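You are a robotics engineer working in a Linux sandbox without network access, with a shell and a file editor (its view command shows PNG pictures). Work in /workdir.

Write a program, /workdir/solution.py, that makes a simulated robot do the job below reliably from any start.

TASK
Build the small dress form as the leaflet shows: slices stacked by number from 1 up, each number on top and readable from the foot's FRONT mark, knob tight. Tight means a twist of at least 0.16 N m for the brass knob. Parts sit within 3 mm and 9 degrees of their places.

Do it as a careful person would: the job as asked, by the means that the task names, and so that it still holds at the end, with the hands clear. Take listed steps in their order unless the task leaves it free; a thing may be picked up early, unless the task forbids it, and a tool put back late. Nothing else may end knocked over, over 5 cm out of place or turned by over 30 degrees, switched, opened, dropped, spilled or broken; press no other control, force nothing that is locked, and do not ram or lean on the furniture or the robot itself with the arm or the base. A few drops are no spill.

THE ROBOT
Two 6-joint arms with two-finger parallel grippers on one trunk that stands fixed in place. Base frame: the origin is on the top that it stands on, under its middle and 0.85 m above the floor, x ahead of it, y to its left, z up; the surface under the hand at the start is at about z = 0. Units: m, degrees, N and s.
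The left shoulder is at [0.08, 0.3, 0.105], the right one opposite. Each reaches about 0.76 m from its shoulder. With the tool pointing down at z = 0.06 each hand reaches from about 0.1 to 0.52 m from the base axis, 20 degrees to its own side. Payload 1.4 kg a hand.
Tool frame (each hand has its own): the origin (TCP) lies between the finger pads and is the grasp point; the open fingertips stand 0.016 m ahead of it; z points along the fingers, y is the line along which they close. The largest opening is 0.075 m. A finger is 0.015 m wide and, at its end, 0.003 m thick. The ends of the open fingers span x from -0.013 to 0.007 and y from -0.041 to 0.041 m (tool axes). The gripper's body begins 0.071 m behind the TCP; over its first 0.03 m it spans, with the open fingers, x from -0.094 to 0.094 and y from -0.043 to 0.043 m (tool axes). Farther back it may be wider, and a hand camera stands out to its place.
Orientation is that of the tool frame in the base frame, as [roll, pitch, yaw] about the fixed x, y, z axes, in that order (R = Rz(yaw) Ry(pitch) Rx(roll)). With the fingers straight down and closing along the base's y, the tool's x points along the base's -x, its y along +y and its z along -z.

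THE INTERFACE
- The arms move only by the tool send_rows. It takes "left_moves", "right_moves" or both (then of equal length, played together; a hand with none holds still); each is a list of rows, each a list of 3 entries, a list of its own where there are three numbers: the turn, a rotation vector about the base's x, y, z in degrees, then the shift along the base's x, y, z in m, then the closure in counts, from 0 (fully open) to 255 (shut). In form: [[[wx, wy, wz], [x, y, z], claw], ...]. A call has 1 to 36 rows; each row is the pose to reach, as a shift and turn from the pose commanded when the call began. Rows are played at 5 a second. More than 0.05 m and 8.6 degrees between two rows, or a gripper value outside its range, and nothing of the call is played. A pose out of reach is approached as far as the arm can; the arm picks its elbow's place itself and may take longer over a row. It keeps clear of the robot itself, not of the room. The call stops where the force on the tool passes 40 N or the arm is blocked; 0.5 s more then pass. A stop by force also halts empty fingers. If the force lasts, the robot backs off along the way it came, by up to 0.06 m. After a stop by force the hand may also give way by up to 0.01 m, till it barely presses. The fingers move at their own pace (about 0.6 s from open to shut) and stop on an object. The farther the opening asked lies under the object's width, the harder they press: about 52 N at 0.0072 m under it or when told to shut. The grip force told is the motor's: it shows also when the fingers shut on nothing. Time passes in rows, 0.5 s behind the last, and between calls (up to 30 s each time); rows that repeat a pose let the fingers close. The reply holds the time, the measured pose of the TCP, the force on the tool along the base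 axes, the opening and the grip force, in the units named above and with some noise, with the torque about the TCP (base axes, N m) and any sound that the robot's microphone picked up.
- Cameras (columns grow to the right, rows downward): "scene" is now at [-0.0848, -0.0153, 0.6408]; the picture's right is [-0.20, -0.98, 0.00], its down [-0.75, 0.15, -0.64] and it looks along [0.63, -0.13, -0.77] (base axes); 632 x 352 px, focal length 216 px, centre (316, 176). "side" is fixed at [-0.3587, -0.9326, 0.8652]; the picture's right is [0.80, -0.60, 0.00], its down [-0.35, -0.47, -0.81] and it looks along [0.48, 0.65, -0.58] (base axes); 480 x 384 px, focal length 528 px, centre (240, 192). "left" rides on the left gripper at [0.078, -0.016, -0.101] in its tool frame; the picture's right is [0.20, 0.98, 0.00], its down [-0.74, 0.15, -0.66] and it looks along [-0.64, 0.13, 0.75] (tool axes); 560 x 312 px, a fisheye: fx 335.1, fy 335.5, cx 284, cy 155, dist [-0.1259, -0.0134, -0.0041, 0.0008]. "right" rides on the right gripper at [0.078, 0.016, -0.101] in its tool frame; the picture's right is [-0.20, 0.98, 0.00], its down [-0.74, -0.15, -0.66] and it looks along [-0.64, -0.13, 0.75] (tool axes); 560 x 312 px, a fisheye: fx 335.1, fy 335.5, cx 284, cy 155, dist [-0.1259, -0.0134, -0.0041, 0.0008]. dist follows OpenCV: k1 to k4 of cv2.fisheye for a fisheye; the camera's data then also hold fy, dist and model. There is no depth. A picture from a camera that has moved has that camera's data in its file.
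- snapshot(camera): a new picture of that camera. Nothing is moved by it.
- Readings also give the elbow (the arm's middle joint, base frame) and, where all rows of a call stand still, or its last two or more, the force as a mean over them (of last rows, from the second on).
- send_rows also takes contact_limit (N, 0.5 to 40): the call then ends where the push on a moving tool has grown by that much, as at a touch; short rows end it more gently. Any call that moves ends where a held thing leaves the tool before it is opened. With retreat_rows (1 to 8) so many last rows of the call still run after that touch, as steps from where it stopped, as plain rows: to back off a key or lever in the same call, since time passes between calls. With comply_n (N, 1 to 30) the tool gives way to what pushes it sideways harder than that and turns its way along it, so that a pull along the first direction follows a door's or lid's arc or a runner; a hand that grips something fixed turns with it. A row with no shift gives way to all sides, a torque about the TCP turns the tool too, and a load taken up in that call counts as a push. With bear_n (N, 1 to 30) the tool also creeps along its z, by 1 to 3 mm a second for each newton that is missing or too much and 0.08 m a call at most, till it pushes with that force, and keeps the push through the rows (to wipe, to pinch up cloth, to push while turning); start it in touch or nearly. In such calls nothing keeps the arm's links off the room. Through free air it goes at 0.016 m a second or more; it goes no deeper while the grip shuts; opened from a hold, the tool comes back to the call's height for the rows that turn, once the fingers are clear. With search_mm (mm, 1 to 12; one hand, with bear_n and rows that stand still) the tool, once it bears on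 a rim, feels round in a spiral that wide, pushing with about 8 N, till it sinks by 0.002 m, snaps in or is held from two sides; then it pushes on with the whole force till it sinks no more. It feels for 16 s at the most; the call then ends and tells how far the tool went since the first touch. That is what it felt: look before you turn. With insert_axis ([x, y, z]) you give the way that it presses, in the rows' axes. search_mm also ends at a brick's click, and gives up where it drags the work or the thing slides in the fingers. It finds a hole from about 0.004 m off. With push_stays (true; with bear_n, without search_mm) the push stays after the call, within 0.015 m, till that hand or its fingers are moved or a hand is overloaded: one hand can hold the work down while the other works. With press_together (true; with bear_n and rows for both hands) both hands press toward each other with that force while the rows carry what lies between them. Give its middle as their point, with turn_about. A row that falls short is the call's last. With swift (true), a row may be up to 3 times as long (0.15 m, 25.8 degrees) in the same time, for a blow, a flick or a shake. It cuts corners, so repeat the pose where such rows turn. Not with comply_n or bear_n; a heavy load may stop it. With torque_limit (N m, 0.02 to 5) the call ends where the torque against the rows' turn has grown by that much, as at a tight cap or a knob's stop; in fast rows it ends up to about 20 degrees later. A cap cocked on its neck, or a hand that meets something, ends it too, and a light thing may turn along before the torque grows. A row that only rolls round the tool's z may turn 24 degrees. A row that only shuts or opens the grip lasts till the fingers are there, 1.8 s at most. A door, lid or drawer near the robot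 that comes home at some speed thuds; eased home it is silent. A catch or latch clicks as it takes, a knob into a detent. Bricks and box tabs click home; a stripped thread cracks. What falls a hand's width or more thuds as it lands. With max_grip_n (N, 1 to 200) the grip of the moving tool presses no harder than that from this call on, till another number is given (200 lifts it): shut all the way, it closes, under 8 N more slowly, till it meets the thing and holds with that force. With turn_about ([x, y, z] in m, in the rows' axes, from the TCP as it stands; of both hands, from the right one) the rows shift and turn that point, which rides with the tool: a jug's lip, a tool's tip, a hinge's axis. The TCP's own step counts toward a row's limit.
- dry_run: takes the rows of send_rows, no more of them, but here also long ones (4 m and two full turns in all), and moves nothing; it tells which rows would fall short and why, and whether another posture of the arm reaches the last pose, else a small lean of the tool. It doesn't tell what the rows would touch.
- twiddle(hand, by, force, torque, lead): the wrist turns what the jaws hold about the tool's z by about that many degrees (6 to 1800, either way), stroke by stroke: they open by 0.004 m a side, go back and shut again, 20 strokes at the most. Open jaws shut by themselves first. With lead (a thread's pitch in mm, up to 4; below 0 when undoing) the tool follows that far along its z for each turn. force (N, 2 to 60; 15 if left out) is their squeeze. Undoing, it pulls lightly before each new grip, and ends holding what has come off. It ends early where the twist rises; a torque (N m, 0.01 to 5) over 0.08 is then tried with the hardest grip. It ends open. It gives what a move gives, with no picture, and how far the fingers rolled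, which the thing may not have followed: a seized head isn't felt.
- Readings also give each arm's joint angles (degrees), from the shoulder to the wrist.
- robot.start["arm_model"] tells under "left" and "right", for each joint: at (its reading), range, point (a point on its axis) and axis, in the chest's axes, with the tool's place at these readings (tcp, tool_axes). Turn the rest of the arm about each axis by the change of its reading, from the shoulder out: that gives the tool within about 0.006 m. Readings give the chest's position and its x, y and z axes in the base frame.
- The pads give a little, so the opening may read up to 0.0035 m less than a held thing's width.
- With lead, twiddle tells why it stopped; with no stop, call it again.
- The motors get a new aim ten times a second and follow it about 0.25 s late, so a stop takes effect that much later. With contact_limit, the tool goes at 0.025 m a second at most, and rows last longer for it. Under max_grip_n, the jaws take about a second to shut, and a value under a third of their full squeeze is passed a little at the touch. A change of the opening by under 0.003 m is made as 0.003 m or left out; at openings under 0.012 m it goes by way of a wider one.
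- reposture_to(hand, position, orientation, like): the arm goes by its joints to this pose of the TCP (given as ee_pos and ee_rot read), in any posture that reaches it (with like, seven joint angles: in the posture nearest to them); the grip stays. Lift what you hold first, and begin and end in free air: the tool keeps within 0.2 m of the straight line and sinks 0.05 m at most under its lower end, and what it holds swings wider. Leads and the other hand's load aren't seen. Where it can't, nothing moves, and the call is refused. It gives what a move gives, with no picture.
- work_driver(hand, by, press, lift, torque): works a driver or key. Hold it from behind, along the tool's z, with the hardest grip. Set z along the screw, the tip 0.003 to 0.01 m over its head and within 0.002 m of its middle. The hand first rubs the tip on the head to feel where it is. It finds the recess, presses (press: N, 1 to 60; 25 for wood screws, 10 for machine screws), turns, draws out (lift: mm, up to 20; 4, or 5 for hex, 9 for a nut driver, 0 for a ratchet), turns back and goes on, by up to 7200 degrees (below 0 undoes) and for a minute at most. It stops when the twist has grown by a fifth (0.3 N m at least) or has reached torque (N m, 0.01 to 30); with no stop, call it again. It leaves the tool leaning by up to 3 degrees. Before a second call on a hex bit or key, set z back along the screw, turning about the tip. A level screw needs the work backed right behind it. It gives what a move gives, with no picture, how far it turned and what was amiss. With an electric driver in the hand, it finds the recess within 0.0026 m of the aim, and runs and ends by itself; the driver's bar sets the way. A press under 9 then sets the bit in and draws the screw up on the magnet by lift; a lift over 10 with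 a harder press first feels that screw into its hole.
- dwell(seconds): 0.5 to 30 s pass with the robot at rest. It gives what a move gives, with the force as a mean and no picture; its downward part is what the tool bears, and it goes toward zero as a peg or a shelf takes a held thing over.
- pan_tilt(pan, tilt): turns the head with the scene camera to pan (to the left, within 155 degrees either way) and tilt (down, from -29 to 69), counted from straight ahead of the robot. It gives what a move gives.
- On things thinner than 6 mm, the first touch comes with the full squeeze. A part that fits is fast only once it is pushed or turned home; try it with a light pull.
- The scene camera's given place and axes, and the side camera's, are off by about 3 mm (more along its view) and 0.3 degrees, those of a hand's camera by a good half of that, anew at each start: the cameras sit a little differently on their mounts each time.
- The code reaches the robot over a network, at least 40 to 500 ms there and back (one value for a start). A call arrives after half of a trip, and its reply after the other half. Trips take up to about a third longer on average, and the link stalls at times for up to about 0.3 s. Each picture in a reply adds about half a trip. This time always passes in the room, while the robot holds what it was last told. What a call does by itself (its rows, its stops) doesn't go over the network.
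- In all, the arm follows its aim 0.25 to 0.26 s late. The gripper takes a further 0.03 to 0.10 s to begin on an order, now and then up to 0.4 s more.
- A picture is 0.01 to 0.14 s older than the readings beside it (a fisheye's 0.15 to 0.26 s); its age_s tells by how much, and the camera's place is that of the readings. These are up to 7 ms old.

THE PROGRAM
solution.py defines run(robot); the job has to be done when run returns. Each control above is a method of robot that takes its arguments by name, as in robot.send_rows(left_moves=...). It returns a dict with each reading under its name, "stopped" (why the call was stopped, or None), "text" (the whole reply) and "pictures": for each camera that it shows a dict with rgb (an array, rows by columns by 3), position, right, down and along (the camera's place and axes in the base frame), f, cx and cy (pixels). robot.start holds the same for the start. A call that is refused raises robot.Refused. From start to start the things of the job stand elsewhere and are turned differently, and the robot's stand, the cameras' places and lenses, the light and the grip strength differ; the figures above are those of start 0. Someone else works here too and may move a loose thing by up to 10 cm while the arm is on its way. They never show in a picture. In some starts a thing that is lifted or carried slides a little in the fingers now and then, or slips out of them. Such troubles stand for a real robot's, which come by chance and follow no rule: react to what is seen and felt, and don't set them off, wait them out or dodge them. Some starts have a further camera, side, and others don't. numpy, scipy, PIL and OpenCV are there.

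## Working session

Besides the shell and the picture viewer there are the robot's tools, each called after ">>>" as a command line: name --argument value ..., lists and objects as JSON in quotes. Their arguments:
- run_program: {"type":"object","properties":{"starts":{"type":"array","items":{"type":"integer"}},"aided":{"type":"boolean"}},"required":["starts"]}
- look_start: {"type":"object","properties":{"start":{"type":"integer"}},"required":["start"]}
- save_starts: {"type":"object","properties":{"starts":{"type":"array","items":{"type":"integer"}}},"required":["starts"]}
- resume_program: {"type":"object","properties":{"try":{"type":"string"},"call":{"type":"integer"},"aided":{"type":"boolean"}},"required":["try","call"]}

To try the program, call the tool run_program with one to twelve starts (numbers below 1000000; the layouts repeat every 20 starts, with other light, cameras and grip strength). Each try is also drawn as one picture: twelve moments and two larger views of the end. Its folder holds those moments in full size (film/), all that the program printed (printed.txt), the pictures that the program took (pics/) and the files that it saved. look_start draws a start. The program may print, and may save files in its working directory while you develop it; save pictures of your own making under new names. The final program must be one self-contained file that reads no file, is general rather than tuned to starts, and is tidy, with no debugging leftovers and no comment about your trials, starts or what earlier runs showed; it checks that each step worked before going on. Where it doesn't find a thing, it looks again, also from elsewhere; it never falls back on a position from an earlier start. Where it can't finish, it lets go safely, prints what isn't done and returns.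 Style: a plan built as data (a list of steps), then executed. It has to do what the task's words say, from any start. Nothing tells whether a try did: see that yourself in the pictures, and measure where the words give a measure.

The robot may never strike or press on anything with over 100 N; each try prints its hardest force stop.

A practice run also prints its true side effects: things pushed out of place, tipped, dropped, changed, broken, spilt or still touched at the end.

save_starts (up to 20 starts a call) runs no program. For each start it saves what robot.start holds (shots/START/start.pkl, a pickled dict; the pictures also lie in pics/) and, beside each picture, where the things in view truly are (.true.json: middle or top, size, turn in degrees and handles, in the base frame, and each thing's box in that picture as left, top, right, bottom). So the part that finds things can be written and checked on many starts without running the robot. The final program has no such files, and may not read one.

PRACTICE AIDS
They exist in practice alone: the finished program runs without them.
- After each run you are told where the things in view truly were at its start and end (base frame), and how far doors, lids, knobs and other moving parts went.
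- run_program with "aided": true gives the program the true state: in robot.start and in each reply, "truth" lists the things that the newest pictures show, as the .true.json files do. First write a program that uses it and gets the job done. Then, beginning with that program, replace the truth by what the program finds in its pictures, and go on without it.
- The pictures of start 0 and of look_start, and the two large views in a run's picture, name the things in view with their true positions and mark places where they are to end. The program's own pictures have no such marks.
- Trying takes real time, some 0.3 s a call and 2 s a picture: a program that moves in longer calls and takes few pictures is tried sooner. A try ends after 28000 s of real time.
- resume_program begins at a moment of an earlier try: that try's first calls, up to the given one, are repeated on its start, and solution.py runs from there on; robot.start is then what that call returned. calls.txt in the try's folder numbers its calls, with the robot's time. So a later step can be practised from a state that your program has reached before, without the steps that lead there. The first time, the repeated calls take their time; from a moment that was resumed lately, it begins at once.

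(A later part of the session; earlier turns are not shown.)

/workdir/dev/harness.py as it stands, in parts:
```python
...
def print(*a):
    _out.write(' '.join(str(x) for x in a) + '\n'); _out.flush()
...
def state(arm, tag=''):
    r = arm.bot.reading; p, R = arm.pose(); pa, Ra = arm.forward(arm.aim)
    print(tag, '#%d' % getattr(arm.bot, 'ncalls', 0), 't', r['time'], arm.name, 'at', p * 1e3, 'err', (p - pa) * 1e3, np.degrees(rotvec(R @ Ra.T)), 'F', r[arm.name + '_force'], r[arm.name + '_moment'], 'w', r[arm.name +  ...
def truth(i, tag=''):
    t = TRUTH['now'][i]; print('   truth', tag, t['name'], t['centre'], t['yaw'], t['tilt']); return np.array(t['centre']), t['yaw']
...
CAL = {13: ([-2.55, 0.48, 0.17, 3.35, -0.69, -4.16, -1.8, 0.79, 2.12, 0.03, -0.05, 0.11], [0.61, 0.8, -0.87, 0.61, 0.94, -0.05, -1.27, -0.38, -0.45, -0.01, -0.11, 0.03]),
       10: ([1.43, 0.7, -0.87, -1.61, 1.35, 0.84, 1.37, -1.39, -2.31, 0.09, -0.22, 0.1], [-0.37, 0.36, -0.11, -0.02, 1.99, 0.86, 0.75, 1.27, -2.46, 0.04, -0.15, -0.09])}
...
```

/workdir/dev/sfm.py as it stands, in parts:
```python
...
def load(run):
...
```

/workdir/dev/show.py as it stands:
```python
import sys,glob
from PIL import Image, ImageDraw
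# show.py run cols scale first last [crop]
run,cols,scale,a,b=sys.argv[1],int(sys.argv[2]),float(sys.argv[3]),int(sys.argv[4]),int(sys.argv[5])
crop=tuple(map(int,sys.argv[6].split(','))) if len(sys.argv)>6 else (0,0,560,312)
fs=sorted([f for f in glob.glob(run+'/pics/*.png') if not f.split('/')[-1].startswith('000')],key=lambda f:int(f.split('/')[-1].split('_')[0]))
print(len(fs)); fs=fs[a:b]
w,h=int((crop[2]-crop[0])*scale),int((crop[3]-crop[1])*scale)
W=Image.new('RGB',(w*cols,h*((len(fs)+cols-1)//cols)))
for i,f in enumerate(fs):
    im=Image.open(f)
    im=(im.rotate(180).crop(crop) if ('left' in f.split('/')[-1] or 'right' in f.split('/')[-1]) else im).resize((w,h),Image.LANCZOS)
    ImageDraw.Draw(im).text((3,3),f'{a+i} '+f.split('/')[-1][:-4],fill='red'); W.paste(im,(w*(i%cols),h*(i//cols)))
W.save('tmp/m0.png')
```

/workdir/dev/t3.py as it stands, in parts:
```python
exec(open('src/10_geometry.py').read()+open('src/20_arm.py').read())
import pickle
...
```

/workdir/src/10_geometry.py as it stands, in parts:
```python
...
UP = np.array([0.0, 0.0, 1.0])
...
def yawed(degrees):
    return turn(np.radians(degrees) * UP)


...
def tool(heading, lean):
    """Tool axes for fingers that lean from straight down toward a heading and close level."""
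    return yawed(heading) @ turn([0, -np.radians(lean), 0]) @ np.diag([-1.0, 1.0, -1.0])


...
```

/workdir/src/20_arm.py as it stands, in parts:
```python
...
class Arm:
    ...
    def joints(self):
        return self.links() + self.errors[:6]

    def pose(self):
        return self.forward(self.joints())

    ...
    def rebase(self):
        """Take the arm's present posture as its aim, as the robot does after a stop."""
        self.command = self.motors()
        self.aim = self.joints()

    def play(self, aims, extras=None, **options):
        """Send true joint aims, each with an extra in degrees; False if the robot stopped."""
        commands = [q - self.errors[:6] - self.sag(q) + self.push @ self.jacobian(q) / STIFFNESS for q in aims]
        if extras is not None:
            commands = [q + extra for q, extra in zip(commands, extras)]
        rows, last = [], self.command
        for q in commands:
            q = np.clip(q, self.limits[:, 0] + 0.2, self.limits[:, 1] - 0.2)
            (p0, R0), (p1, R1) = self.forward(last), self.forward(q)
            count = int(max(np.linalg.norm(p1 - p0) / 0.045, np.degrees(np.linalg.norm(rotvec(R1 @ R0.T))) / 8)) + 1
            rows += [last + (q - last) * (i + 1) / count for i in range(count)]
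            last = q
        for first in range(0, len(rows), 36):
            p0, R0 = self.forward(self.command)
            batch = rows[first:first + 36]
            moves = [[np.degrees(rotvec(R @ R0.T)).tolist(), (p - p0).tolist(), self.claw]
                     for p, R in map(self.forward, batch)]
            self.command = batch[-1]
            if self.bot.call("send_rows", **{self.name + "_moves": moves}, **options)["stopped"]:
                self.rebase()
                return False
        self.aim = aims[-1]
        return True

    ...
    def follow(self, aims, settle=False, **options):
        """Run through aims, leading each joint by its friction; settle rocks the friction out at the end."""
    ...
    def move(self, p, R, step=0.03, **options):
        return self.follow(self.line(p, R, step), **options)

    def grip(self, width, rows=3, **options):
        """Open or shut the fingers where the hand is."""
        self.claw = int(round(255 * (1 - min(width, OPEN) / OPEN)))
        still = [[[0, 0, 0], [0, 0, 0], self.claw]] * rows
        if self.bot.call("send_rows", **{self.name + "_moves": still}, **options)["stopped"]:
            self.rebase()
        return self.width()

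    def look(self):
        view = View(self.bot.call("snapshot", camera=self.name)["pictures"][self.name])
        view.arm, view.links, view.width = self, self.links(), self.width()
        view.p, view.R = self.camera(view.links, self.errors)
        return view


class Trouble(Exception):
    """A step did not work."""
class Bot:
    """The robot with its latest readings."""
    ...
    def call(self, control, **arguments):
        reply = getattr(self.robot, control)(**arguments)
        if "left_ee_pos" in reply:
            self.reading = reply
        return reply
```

>>> run_program --starts '[13]' --aided true

```text
start 13: the program ran to its end; ended at 111 s after 45 calls; force stops 0; side effects: none; picture: runs/006_start13/film.png
truly, at the start (base frame, m): dress form foot middle [0.274, -0.029, 0.018], turned -84.0 degrees; square spine middle [0.39, -0.427, 0.142], turned -90.0 degrees; thick column middle [0.364, -0.231, 0.023], turned 23.0 degrees; oval hem plate middle [0.305, -0.347, 0.013], turned -90.0 degrees; plywood slice middle [0.305, 0.289, 0.014], turned -90.0 degrees; plywood slice middle [0.222, -0.414, 0.014], turned -90.0 degrees; plywood slice middle [0.388, 0.38, 0.014], turned -90.0 degrees; plywood slice middle [0.222, 0.187, 0.014], turned -90.0 degrees; plywood slice middle [0.222, -0.317, 0.014], turned -90.0 degrees; plywood slice middle [0.222, 0.276, 0.014], turned -90.0 degrees; plywood slice middle [0.305, 0.389, 0.014], turned -90.0 degrees; plywood slice middle [0.305, 0.185, 0.014], turned -90.0 degrees; plywood slice middle [0.222, -0.225, 0.014], turned -90.0 degrees; plywood slice middle [0.388, 0.189, 0.014], turned -90.0 degrees; plywood slice middle [0.305, -0.234, 0.014], turned -90.0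 degrees; plywood slice middle [0.222, 0.374, 0.014], turned -90.0 degrees
truly, at the end (base frame, m): dress form foot middle [0.274, -0.029, 0.018], turned -84.0 degrees; square spine middle [0.518, -0.085, 0.02], turned 0.0 degrees; thick column middle [0.364, -0.231, 0.023], turned 23.0 degrees; oval hem plate middle [0.305, -0.347, 0.013], turned -90.0 degrees; plywood slice middle [0.305, 0.289, 0.014], turned -90.0 degrees; plywood slice middle [0.388, 0.38, 0.014], turned -90.0 degrees; plywood slice middle [0.222, 0.187, 0.014], turned -90.0 degrees; plywood slice middle [0.222, -0.317, 0.014], turned -90.0 degrees; plywood slice middle [0.222, 0.276, 0.014], turned -90.0 degrees; plywood slice middle [0.305, 0.389, 0.014], turned -90.0 degrees; plywood slice middle [0.305, 0.185, 0.014], turned -90.0 degrees; plywood slice middle [0.222, -0.225, 0.014], turned -90.0 degrees; plywood slice middle [0.388, 0.189, 0.014], turned -90.0 degrees; plywood slice middle [0.305, -0.234, 0.014], turned -90.0 degrees; plywood slice middle [0.222, 0.374, 0.014], turned -90.0 degrees; plywood slice middle [0.388, 0.284, 0.014], turned -90.0 degrees
```

```bash
cd /workdir && cat runs/006_start13/out.txt; python3 dev/show.py runs/006_start13 4 0.8 0 20
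```

```text
   truth  dress form foot [0.274, -0.029, 0.018] -84.0 0
   truth  square spine [0.39, -0.427, 0.142] -90.0 0
 #2 t 9.1 left at [253.82  31.82  69.13] err [-0.18  0.82 -0.87] [ 0.14 -0.    0.17] F [-0.1, 1.2, -1.2] [-0.01, 0.0, -0.01] w 0.075 0.1
 #9 t 31.4 right at [ 381.45 -427.04  110.56] err [-1.08  2.34 -2.47] [0.24 0.35 0.28] F [0.0, -0.5, -0.1] [0.0, -0.03, 0.01] w 0.075 0.0
   !! note 11 left_mean force : [-0.17, 0.29, -0.12]
   !! note 11 right_mean force : [0.14, 0.01, 0.02]
gripped #11 t 34.0 right at [ 381.21 -427.44  110.67] err [-1.32  1.94 -2.36] [0.24 0.35 0.16] F [0.0, -0.6, -0.5] [0.04, 0.01, 0.0] w 0.0114 56.5
   truth  square spine [0.39, -0.428, 0.142] -90.0 0
lifted #13 t 42.1 right at [ 381.3  -426.08  175.94] err [-0.7   0.92 -4.06] [0.36 0.47 0.05] F [-1.0, 0.5, -1.1] [0.02, 0.05, -0.03] w 0.0112 56.8
   truth  square spine [0.389, -0.426, 0.207] -90.0 1
   !! note 16 right hand out of reach, approached as far as the arm can : row 10 (row 10: the arm would meet the other arm; short by 0.015 m and 5.0 degrees)
   !! note 16 the left forearm leant on something, up to 7 N : 
   !! note 17 right hand out of reach, approached as far as the arm can : row 1 (row 1: the arm would meet the other arm; short by 0.024 m and 1.0 degrees)
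   !! note 17 the left forearm leant on something, up to 6 N : 
   !! note 18 right hand out of reach, approached as far as the arm can : row 1 (row 1: the arm would meet the other arm; short by 0.018 m and 4.0 degrees)
   !! note 18 the left forearm leant on something, up to 6 N : 
   !! note 19 right hand out of reach, approached as far as the arm can : row 1 (row 1: the arm would meet the other arm; short by 0.041 m and 8.0 degrees)
   !! note 19 the left forearm leant on something, up to 6 N : 
   !! note 20 right hand out of reach, approached as far as the arm can : row 1 (row 1: the arm would meet the other arm; short by 0.038 m and 8.0 degrees)
   !! note 20 the left forearm leant on something, up to 6 N : 
over #20 t 51.5 right at [288.54 -61.31 167.96] err [ 65.18 -70.23  80.63] [ -7.21   0.12 -26.79] F [-0.1, -7.2, -3.2] [0.51, 0.19, -0.03] w 0.0114 56.6
   truth  square spine [0.289, -0.054, 0.197] -3.0 3
   !! note 23 the left forearm leant on something, up to 6 N : 
down #24 t 63.7 right at [327.81 -93.58 220.13] err [ 52.97 -56.62  84.13] [ -5.57   0.4  -21.9 ] F [-0.2, -1.1, -0.8] [-0.01, 0.02, -0.02] w 0.0112 56.6
   truth  square spine [0.328, -0.083, 0.249] -16.0 1
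   truth  dress form foot [0.274, -0.029, 0.018] -84.0 0
down #26 t 69.5 right at [327.92 -94.32 210.94] err [ 53.08 -57.36  82.94] [ -5.76   0.64 -22.15] F [-1.0, 0.7, -1.0] [-0.01, -0.04, 0.0] w 0.0112 57.5
   truth  square spine [0.328, -0.083, 0.24] -16.0 1
   truth  dress form foot [0.274, -0.029, 0.018] -84.0 0
down #28 t 75.4 right at [326.26 -93.95 202.56] err [ 51.42 -56.99  82.56] [ -5.54   0.72 -21.88] F [-0.3, -0.5, -0.4] [-0.02, 0.04, 0.03] w 0.0112 57.8
   truth  square spine [0.327, -0.084, 0.232] -16.0 1
   truth  dress form foot [0.274, -0.029, 0.018] -84.0 0
down #30 t 81.3 right at [325.37 -93.79 193.27] err [ 50.53 -56.83  81.27] [ -5.83   1.01 -21.84] F [0.6, 0.6, -1.1] [0.0, 0.04, 0.03] w 0.0112 56.6
   truth  square spine [0.327, -0.084, 0.222] -16.0 1
   truth  dress form foot [0.274, -0.029, 0.018] -84.0 0
down #32 t 87.2 right at [325.42 -94.01 186.98] err [ 50.58 -57.06  82.98] [ -5.84   0.85 -21.9 ] F [-0.5, 0.8, -1.1] [0.0, 0.03, 0.02] w 0.0112 57.1
   truth  square spine [0.327, -0.084, 0.216] -16.0 1
   truth  dress form foot [0.274, -0.029, 0.018] -84.0 0
down #34 t 93.0 right at [326.06 -93.83 179.77] err [ 51.23 -56.87  83.77] [ -5.75   0.68 -21.96] F [1.0, -0.3, -0.7] [-0.02, 0.0, 0.01] w 0.0112 57.7
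   truth  square spine [0.328, -0.084, 0.209] -16.0 1
   truth  dress form foot [0.274, -0.029, 0.018] -84.0 0
push -2 #36 t 99.1 right at [ 373.42 -155.79  249.26] err [ 47.36 -61.96  69.49] [ -8.68   2.79 -22.21] F [1.2, -0.1, 0.0] [-0.07, 0.01, 0.0] w 0.0112 56.7
   truth  square spine [0.379, -0.144, 0.278] -38.0 9
   truth  dress form foot [0.274, -0.029, 0.018] -84.0 0
push -5 #38 t 105.2 right at [ 413.15 -219.41  303.38] err [ 39.72 -63.63  54.12] [-11.84   6.15 -21.5 ] F [0.4, 0.4, -1.2] [-0.03, 0.04, -0.04] w 0.0112 57.1
   truth  square spine [0.425, -0.207, 0.329] -59.0 22
   truth  dress form foot [0.274, -0.029, 0.018] -84.0 0
   !! note 40 right hand out of reach, approached as far as the arm can : row 1 (row 1: joint 4 at its end (1 is at the shoulder); short by 0.006 m and 2.0 degrees)
push -10 #40 t 106.5 right at [ 425.63 -223.15  321.  ] err [12.48 -3.74 17.62] [-1.32 -1.33 -1.85] F [-2.7, -0.2, -5.1] [0.03, -0.05, 0.03] w 0.0112 56.7
   truth  square spine [0.433, -0.212, 0.345] -61.0 23
   truth  dress form foot [0.274, -0.029, 0.018] -84.0 0
   !! note 42 right hand out of reach, approached as far as the arm can : row 2 (row 2: joint 4 at its end (1 is at the shoulder); short by 0.021 m and 3.0 degrees)
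push 0 #42 t 108.0 right at [ 439.75 -227.11  348.97] err [14.12 -3.96 27.98] [-0.28 -5.57 -2.36] F [-2.9, -0.1, -4.8] [-0.03, -0.02, 0.05] w 0.0112 57.0
   truth  square spine [0.45, -0.216, 0.377] -64.0 19
   truth  dress form foot [0.274, -0.029, 0.018] -84.0 0
   !! note 44 left_mean force : [-0.04, 0.03, 0.16]
   !! note 44 right_mean force : [0.36, 0.18, 0.48]
   !! note 44 heard : thud
open #44 t 110.3 right at [ 440.33 -226.67  347.96] err [14.7  -3.52 26.96] [-0.27 -5.44 -2.28] F [1.0, 0.2, 0.9] [0.0, -0.04, -0.05] w 0.0503 0.1
   truth  square spine [0.518, -0.085, 0.02] 0.0 84
   truth  dress form foot [0.274, -0.029, 0.018] -84.0 0
Traceback (most recent call last):
  File "solution.py", line 315, in run
    try: f(robot)
         ~^^^^^^^
  File "solution.py", line 354, in run
    R.move(R.pose()[0] + yawed(fyaw + 180) @ [-0.06, 0, 0.02], H); R.look(); truth(1); truth(0)
    ~~~~~~^^^^^^^^^^^^^^^^^^^^^^^^^^^^^^^^^^^^^^^^^^^^^^^^^^^^^^^
  File "solution.py", line 249, in move
    return self.follow(self.line(p, R, step), **options)
                       ~~~~~~~~~^^^^^^^^^^^^
  File "solution.py", line 230, in line
    raise Trouble("the %s hand cannot reach" % self.name)
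<run_path>.Trouble: the right hand cannot reach

17
```

View /workdir/tmp/m0.png

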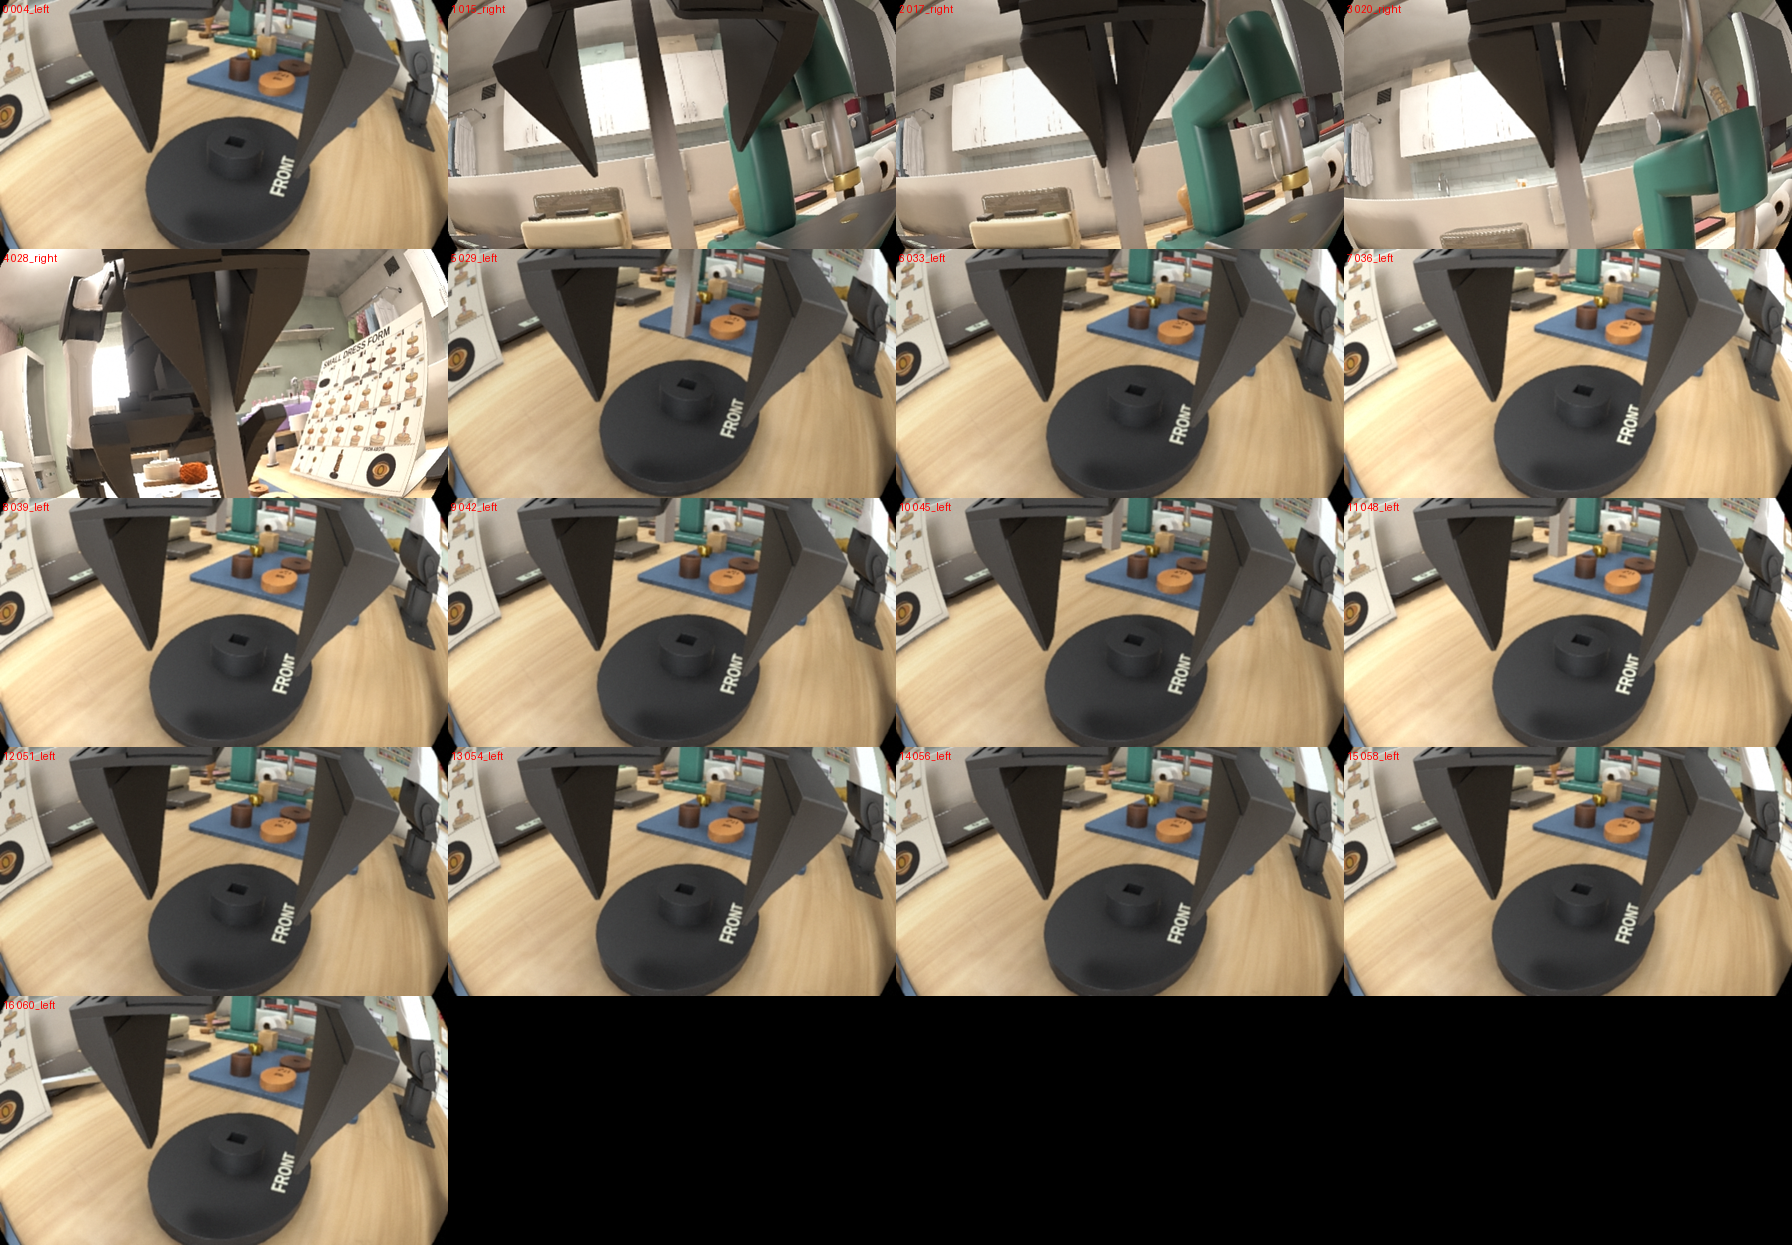

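```bash
cd /workdir && python3 - <<'EOF'
import pickle
L=pickle.load(open('runs/006_start13/log.pkl','rb'))
for e in L:
    if e[0]=='call' and e[1] in (9,16,44): print({k:v for k,v in e[3].items() if k!='truth'}); print()
print(L[0][1]['text'])
EOF
python3 - <<'EOF'
import pickle
L=pickle.load(open('/workdir/runs/003_start13/log.pkl','rb'))
for e in L[1:4]:
    print(e[1].get('text'))
EOF
```

```text
{'stopped': None, 'time': 31.4, 'left_ee_pos': [0.2507, 0.008, 0.0804], 'left_ee_rot': [179.7, 24.5, 111.6], 'left_force': [-0.6, 0.4, -0.5], 'left_moment': [0.01, 0.01, 0.02], 'left_gripper_width': 0.075, 'left_grasp_force': 0.1, 'left_joint angles': [56.0, 5.0, 0.0, 110.4, 40.6, 85.2, -11.3], 'left_elbow': [0.0839, 0.2641, 0.3681], 'right_ee_pos': [0.3808, -0.4281, 0.1159], 'right_ee_rot': [-179.2, 63.5, -179.0], 'right_force': [0.0, -0.5, -0.1], 'right_moment': [0.0, -0.03, 0.01], 'right_gripper_width': 0.075, 'right_grasp_force': 0.0, 'right_joint angles': [-33.7, -20.0, 0.0, 143.6, -2.6, 60.2, -17.0], 'right_elbow': [0.0012, -0.2611, 0.3531], "right joints allow a turn about the tool's z of": [140.0, -100.0], 'chest position': [0.0001, -0.0001, 0.105], 'chest axes': [[1.0, 0.0, 0.0], [0.0, 1.0, 0.0], [0.0, 0.0, 1.0]], 'head pan, tilt': [-4.8, 53.7]}

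{'stopped': None, 'time': 47.7, 'left_ee_pos': [0.2494, 0.0139, 0.0791], 'left_ee_rot': [180.0, 23.2, 112.1], 'left_force': [-0.2, 0.5, -0.1], 'left_moment': [0.03, 0.03, 0.0], 'left_gripper_width': 0.075, 'left_grasp_force': 0.0, 'left_joint angles': [55.6, 5.0, 0.0, 110.3, 42.0, 85.2, -11.3], 'left_elbow': [0.084, 0.2649, 0.3681], 'right_ee_pos': [0.2874, -0.0616, 0.1734], 'right_ee_rot': [-179.7, 61.8, -91.8], 'right_force': [0.4, -6.6, -3.3], 'right_moment': [0.58, 0.31, -0.05], 'right_gripper_width': 0.0114, 'right_grasp_force': 56.5, 'right_joint angles': [26.9, -15.8, 0.0, 122.6, 31.1, 39.6, -40.6], 'right_elbow': [0.0139, -0.3229, 0.3591], 'right hand out of reach, approached as far as the arm can': 'row 10 (row 10: the arm would meet the other arm; short by 0.015 m and 5.0 degrees)', "right joints allow a turn about the tool's z of": [0.0, 0.0], 'the left forearm leant on something, up to 7 N': '', 'chest position': [0.0001, -0.0001, 0.105], 'chest axes': [[1.0, 0.0, 0.0], [0.0, 1.0, 0.0], [0.0, 0.0, 1.0]], 'head pan, tilt': [-4.8, 53.7]}

{'stopped': None, 'time': 110.3, 'left_ee_pos': [0.2505, 0.0093, 0.0802], 'left_ee_rot': [179.7, 24.1, 111.8], 'left_force': [-1.1, 0.0, -0.2], 'left_mean force': [-0.04, 0.03, 0.16], 'left_moment': [0.0, 0.05, 0.01], 'left_gripper_width': 0.075, 'left_grasp_force': 0.0, 'left_joint angles': [55.9, 5.0, 0.0, 110.2, 41.1, 85.2, -11.3], 'left_elbow': [0.084, 0.2639, 0.3681], 'right_ee_pos': [0.4385, -0.2282, 0.3543], 'right_ee_rot': [-166.4, 40.9, -145.1], 'right_force': [1.0, 0.2, 0.9], 'right_mean force': [0.36, 0.18, 0.48], 'right_moment': [0.0, -0.04, -0.05], 'right_gripper_width': 0.0503, 'right_grasp_force': 0.1, 'right_joint angles': [11.8, 19.0, 0.0, 30.5, 87.9, 88.1, -17.3], 'right_elbow': [0.164, -0.2779, 0.355], "right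 joints allow a turn about the tool's z of": [140.0, -100.0], 'chest position': [0.0001, -0.0001, 0.105], 'chest axes': [[1.0, 0.0, 0.0], [0.0, 1.0, 0.0], [0.0, 0.0, 1.0]], 'head pan, tilt': [-4.8, 53.7], 'heard': 'thud'}

time: 0.0
left_ee_pos: [0.3989, 0.2921, 0.1156]
left_ee_rot: [-178.7, 0.0, -179.6]
left_force: [-0.3, -1.1, 0.2]
left_moment: [0.02, -0.01, -0.01]
left_gripper_width: 0.075
left_grasp_force: 0.1
left_joint angles: [0.6, 24.9, 0.0, 76.3, 78.8, 88.7, 1.0]
left_elbow: [0.1908, 0.2989, 0.3452]
right_ee_pos: [0.3991, -0.2931, 0.1229]
right_ee_rot: [179.0, -0.5, 179.5]
right_force: [-1.1, -0.5, 0.1]
right_moment: [0.0, -0.02, 0.01]
right_gripper_width: 0.075
right_grasp_force: 0.0
right_joint angles: [0.6, 25.6, 0.0, 73.8, 81.2, 89.0, 1.0]
right_elbow: [0.1939, -0.2989, 0.343]
chest position: [0.0001, -0.0001, 0.105]
chest axes: [[1.0, 0.0, 0.0], [0.0, 1.0, 0.0], [0.0, 0.0, 1.0]]
head pan, tilt: [-4.8, 53.7]
time: 1.3
left_ee_pos: [0.3989, 0.2917, 0.1155]
left_ee_rot: [-178.7, 0.0, -179.6]
left_force: [0.2, -0.4, 1.0]
left_moment: [0.01, -0.04, -0.04]
left_gripper_width: 0.075
left_grasp_force: 0.1
left_joint angles: [0.6, 24.9, 0.0, 76.3, 78.8, 88.7, 1.0]
left_elbow: [0.1908, 0.2989, 0.3452]
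right_ee_pos: [0.3559, -0.2499, 0.1604]
right_ee_rot: [179.4, 13.2, -178.6]
right_force: [3.3, -0.3, 2.0]
right_moment: [0.03, 0.04, 0.01]
right_gripper_width: 0.075
right_grasp_force: 0.1
right_joint angles: [9.2, 4.0, 0.0, 91.6, 71.3, 91.2, 7.6]
right_elbow: [0.098, -0.2939, 0.3683]
right joints allow a turn about the tool's z of: [110.0, -130.0]
chest position: [0.0001, -0.0001, 0.105]
chest axes: [[1.0, 0.0, 0.0], [0.0, 1.0, 0.0], [0.0, 0.0, 1.0]]
head pan, tilt: [-4.8, 53.7]
time: 3.6
left_ee_pos: [0.3989, 0.2918, 0.1155]
left_ee_rot: [-178.7, 0.0, -179.6]
left_force: [0.5, 0.2, -0.4]
left_moment: [-0.02, -0.01, -0.02]
left_gripper_width: 0.075
left_grasp_force: 0.1
left_joint angles: [0.6, 24.9, 0.0, 76.3, 78.8, 88.7, 1.0]
left_elbow: [0.1908, 0.2989, 0.3452]
right_ee_pos: [0.3014, -0.1545, 0.218]
right_ee_rot: [179.5, 38.5, -137.6]
right_force: [2.8, 1.2, 3.3]
right_moment: [-0.05, 0.03, -0.02]
right_gripper_width: 0.075
right_grasp_force: 0.0
right_joint angles: [27.1, -19.7, 0.0, 104.8, 57.5, 80.1, -12.1]
right_elbow: [-0.0007, -0.331, 0.3539]
right joints allow a turn about the tool's z of: [140.0, -110.0]
chest position: [0.0001, -0.0001, 0.105]
chest axes: [[1.0, 0.0, 0.0], [0.0, 1.0, 0.0], [0.0, 0.0, 1.0]]
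head pan, tilt: [-4.8, 53.7]
time: 5.8
left_ee_pos: [0.3989, 0.2918, 0.1155]
left_ee_rot: [-178.7, 0.0, -179.6]
left_force: [0.6, -0.1, -0.8]
left_moment: [-0.01, 0.02, -0.01]
left_gripper_width: 0.075
left_grasp_force: 0.0
left_joint angles: [0.6, 24.9, 0.0, 76.3, 78.8, 88.7, 1.0]
left_elbow: [0.1908, 0.2989, 0.3452]
right_ee_pos: [0.2802, -0.0327, 0.2893]
right_ee_rot: [-178.7, 45.3, -91.5]
right_force: [-2.7, -1.0, -3.1]
right_moment: [0.02, -0.04, -0.06]
right_gripper_width: 0.075
right_grasp_force: 0.0
right_joint angles: [40.2, 0.2, 0.0, 72.7, 72.2, 59.0, -37.8]
right_elbow: [0.076, -0.286, 0.3689]
right joints allow a turn about the tool's z of: [170.0, -80.0]
chest position: [0.0001, -0.0001, 0.105]
chest axes: [[1.0, 0.0, 0.0], [0.0, 1.0, 0.0], [0.0, 0.0, 1.0]]
head pan, tilt: [-4.8, 53.7]
```

```bash
cd /workdir && python3 - <<'EOF'
s=open('src/20_arm.py').read()
s=s.replace("""            if self.bot.call("send_rows", **{self.name + "_moves": moves}, **options)["stopped"]:
                self.rebase()
                return False""","""            reply = self.bot.call("send_rows", **{self.name + "_moves": moves}, **options)
            if reply["stopped"] or any("out of reach" in key for key in reply):
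                self.rebase()
                raise Trouble("the %s arm was stopped" % self.name)""")
open('src/20_arm.py','w').write(s)
EOF
cat src/10_geometry.py src/20_arm.py dev/harness.py - > solution.py <<'EOF'
@guarded
def run(robot):
    b = Bot(robot); L, R = b.left, b.right
    L.errors[:], R.errors[:] = CAL[13]; L.rebase(); R.rebase()
    foot, fyaw = truth(0); sp, syaw = truth(1); foot[2] = sp[2] = 0
    L.move(np.array([0.33, 0.25, 0.18]), tool(0, 15))
    L.move(foot + [-0.02, 0.09, 0.09], tool(-75, 32), settle=True); state(L); L.look()
    R.move(np.array([0.36, -0.29, 0.17]), tool(0, 15))
    R.move(np.array([0.30, -0.33, 0.17]), tool(0, 40))
    H = tool(0, 62); g = sp + [-0.008, 0, 0.11]
    R.move(g + [-0.07, 0, 0], H)
    R.move(g, H, step=0.012, settle=True); state(R); R.look()
    R.grip(0, rows=5); state(R, 'gripped'); R.look(); truth(1)
    R.push[2] = 1.4
    R.move(g + [0, 0, 0.07], H, step=0.005, settle=True); state(R, 'lifted'); R.look(); truth(1)
    H = tool(fyaw + 180, 62); off = yawed(fyaw + 180) @ [-0.008, 0, 0]
    R.move(np.array([0.33, -0.25, 0.19]), tool(30, 62))
    p = foot + off + [0, 0, 0.144]
    R.move(p + 0.03 * UP, H)
    R.move(p, H, settle=True); state(R, 'over'); R.look(); s, _ = truth(1); L.look()
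    for dz in (0.008, 0.016, 0.024, 0.032, 0.04, 0.048):
        R.move(p - dz * UP, H, step=0.003, settle=True); state(R, 'down'); L.look(); truth(1); truth(0)
    for f in (-2, -5, -10, 0):
        R.push[2] = f; R.follow([R.joints()], settle=True); state(R, 'push %g' % f); L.look(); truth(1); truth(0)
    R.grip(0.05); state(R, 'open'); L.look(); truth(1); truth(0)
    R.move(R.pose()[0] + yawed(fyaw + 180) @ [-0.06, 0, 0.02], H); R.look(); truth(1); truth(0)
EOF
```

```text
(no output)
```

>>> run_program --starts '[13]' --aided true

```text
start 13: the program ran to its end; ended at 105 s after 41 calls; force stops 0; side effects: none; picture: runs/007_start13/film.png
truly, at the start (base frame, m): dress form foot middle [0.274, -0.029, 0.018], turned -84.0 degrees; square spine middle [0.39, -0.427, 0.142], turned -90.0 degrees; thick column middle [0.364, -0.231, 0.023], turned 23.0 degrees; oval hem plate middle [0.305, -0.347, 0.013], turned -90.0 degrees; plywood slice middle [0.305, 0.289, 0.014], turned -90.0 degrees; plywood slice middle [0.222, -0.414, 0.014], turned -90.0 degrees; plywood slice middle [0.388, 0.38, 0.014], turned -90.0 degrees; plywood slice middle [0.222, 0.187, 0.014], turned -90.0 degrees; plywood slice middle [0.222, -0.317, 0.014], turned -90.0 degrees; plywood slice middle [0.222, 0.276, 0.014], turned -90.0 degrees; plywood slice middle [0.305, 0.389, 0.014], turned -90.0 degrees; plywood slice middle [0.305, 0.185, 0.014], turned -90.0 degrees; plywood slice middle [0.222, -0.225, 0.014], turned -90.0 degrees; plywood slice middle [0.388, 0.189, 0.014], turned -90.0 degrees; plywood slice middle [0.305, -0.234, 0.014], turned -90.0 degrees; plywood slice middle [0.222, 0.374, 0.014], turned -90.0 degrees
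truly, at the end (base frame, m): dress form foot middle [0.274, -0.029, 0.018], turned -84.0 degrees; square spine middle [0.268, -0.012, 0.163], turned 6.0 degrees; thick column middle [0.364, -0.231, 0.023], turned 23.0 degrees; oval hem plate middle [0.305, -0.347, 0.013], turned -90.0 degrees; plywood slice middle [0.305, 0.289, 0.014], turned -90.0 degrees; plywood slice middle [0.222, -0.415, 0.014], turned -90.0 degrees; plywood slice middle [0.388, 0.38, 0.014], turned -90.0 degrees; plywood slice middle [0.222, 0.187, 0.014], turned -90.0 degrees; plywood slice middle [0.222, -0.318, 0.014], turned -90.0 degrees; plywood slice middle [0.222, 0.276, 0.014], turned -90.0 degrees; plywood slice middle [0.305, 0.389, 0.014], turned -90.0 degrees; plywood slice middle [0.305, 0.185, 0.014], turned -90.0 degrees; plywood slice middle [0.222, -0.225, 0.014], turned -90.0 degrees; plywood slice middle [0.388, 0.189, 0.014], turned -90.0 degrees; plywood slice middle [0.305, -0.234, 0.014], turned -90.0 degrees; plywood slice middle [0.222, 0.374, 0.014], turned -90.0 degrees
```

```bash
cd /workdir && cat runs/007_start13/out.txt; python3 dev/show.py runs/007_start13 4 0.8 4 20
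```

```text
   truth  dress form foot [0.274, -0.029, 0.018] -84.0 0
   truth  square spine [0.39, -0.427, 0.142] -90.0 0
 #2 t 9.0 left at [254.02  62.34  87.77] err [ 0.02  1.34 -2.23] [0.37 0.07 0.31] F [0.3, 0.4, -0.9] [0.01, 0.0, 0.0] w 0.075 0.1
 #7 t 21.1 right at [ 380.6  -425.87  106.75] err [-1.4   1.13 -3.25] [ 0.24  0.42 -0.01] F [-0.3, -0.4, 0.1] [0.04, 0.0, 0.02] w 0.075 0.1
   !! note 9 left_mean force : [-0.03, 0.0, -0.29]
   !! note 9 right_mean force : [-0.52, -0.24, -0.18]
gripped #9 t 23.6 right at [ 380.69 -425.9   106.84] err [-1.31  1.1  -3.16] [0.25 0.42 0.09] F [-1.0, -0.4, 0.2] [-0.02, 0.0, 0.0] w 0.0114 57.0
   truth  square spine [0.39, -0.427, 0.142] -90.0 0
lifted #11 t 31.7 right at [ 382.61 -425.92  177.59] err [ 0.61  1.08 -2.41] [0.1  0.07 0.25] F [0.2, -0.4, -1.4] [-0.02, -0.04, 0.01] w 0.0112 57.0
   truth  square spine [0.391, -0.427, 0.213] -90.0 0
over #15 t 43.2 right at [275.34 -36.71 143.36] err [ 0.5   0.25 -0.64] [ 0.13  0.02 -0.03] F [-0.4, 0.2, -1.3] [0.02, -0.01, -0.02] w 0.0112 56.8
   truth  square spine [0.273, -0.026, 0.177] 6.0 2
down #18 t 49.4 right at [272.98 -35.96 136.12] err [-1.86  0.99  0.12] [0.08 0.39 0.15] F [0.9, -0.1, -0.7] [-0.03, 0.04, 0.0] w 0.0112 56.8
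   truth  square spine [0.273, -0.026, 0.169] 6.0 1
   truth  dress form foot [0.274, -0.029, 0.018] -84.0 0
down #20 t 55.2 right at [273.52 -36.83 136.01] err [-1.31  0.13  8.01] [ 0.96  0.48 -0.16] F [-0.1, -3.0, 3.1] [-0.24, 0.11, 0.01] w 0.0112 57.3
   truth  square spine [0.273, -0.027, 0.169] 6.0 1
   truth  dress form foot [0.274, -0.029, 0.018] -84.0 0
down #22 t 61.1 right at [273.54 -36.01 135.94] err [-1.29  0.94 15.94] [2.3  0.29 0.26] F [-0.8, -4.5, 5.0] [-0.34, 0.13, 0.07] w 0.0114 57.1
   truth  square spine [0.273, -0.026, 0.169] 6.0 1
   truth  dress form foot [0.274, -0.029, 0.018] -84.0 0
down #24 t 67.0 right at [272.63 -31.73 134.83] err [-2.21  5.23 22.83] [ 3.8  -0.02  1.13] F [-1.7, -4.7, 6.5] [-0.34, 0.13, 0.0] w 0.0114 56.5
   truth  square spine [0.271, -0.021, 0.169] 6.0 4
   truth  dress form foot [0.274, -0.029, 0.018] -84.0 0
down #26 t 72.9 right at [271.92 -28.71 133.92] err [-2.92  8.24 29.92] [ 5.32 -0.31  2.03] F [-1.9, -2.9, 8.3] [-0.32, 0.17, 0.05] w 0.0114 56.6
   truth  square spine [0.269, -0.017, 0.169] 7.0 5
   truth  dress form foot [0.274, -0.029, 0.018] -84.0 0
down #28 t 78.8 right at [270.7  -25.28 129.11] err [-4.14 11.68 33.11] [ 6.18 -0.36  2.66] F [-1.9, -0.8, 6.7] [0.04, 0.21, -0.35] w 0.0114 56.9
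   truth  square spine [0.267, -0.012, 0.164] 7.0 8
   truth  dress form foot [0.274, -0.029, 0.018] -84.0 0
push -2 #30 t 84.3 right at [268.9  -24.02 129.9 ] err [-1.79  1.26  0.79] [0.31 0.38 0.21] F [0.1, -0.5, 2.0] [0.06, 0.0, -0.16] w 0.0114 57.0
   truth  square spine [0.268, -0.012, 0.164] 7.0 8
   truth  dress form foot [0.274, -0.029, 0.018] -84.0 0
push -5 #32 t 89.8 right at [269.86 -24.68 128.63] err [ 0.95 -0.66 -1.27] [-0.26  0.26 -0.64] F [1.2, 0.9, 4.6] [0.14, 0.03, -0.22] w 0.0114 56.8
   truth  square spine [0.268, -0.011, 0.163] 6.0 8
   truth  dress form foot [0.274, -0.029, 0.018] -84.0 0
push -10 #34 t 95.2 right at [269.68 -25.02 126.84] err [-0.18 -0.33 -1.78] [-0.14  0.19 -0.22] F [-0.6, -1.5, 9.9] [0.11, 0.05, 0.04] w 0.0114 57.8
   truth  square spine [0.269, -0.012, 0.163] 6.0 8
   truth  dress form foot [0.274, -0.029, 0.018] -84.0 0
push 0 #36 t 100.9 right at [269.78 -24.31 128.83] err [0.09 0.71 1.99] [ 0.47 -0.16  0.08] F [-0.9, -1.0, 1.8] [-0.01, 0.03, -0.07] w 0.0114 57.0
   truth  square spine [0.268, -0.012, 0.163] 6.0 8
   truth  dress form foot [0.274, -0.029, 0.018] -84.0 0
   !! note 38 left_mean force : [0.04, -0.02, -0.12]
   !! note 38 right_mean force : [-0.46, -0.51, 0.2]
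open #38 t 103.0 right at [269.78 -24.31 128.73] err [0.09 0.71 1.89] [ 0.47 -0.16  0.08] F [-1.3, 0.2, -0.2] [0.01, -0.03, 0.03] w 0.0503 0.0
   truth  square spine [0.268, -0.012, 0.163] 6.0 8
   truth  dress form foot [0.274, -0.029, 0.018] -84.0 0
   truth  square spine [0.268, -0.012, 0.163] 6.0 8
   truth  dress form foot [0.274, -0.029, 0.018] -84.0 0
18
```

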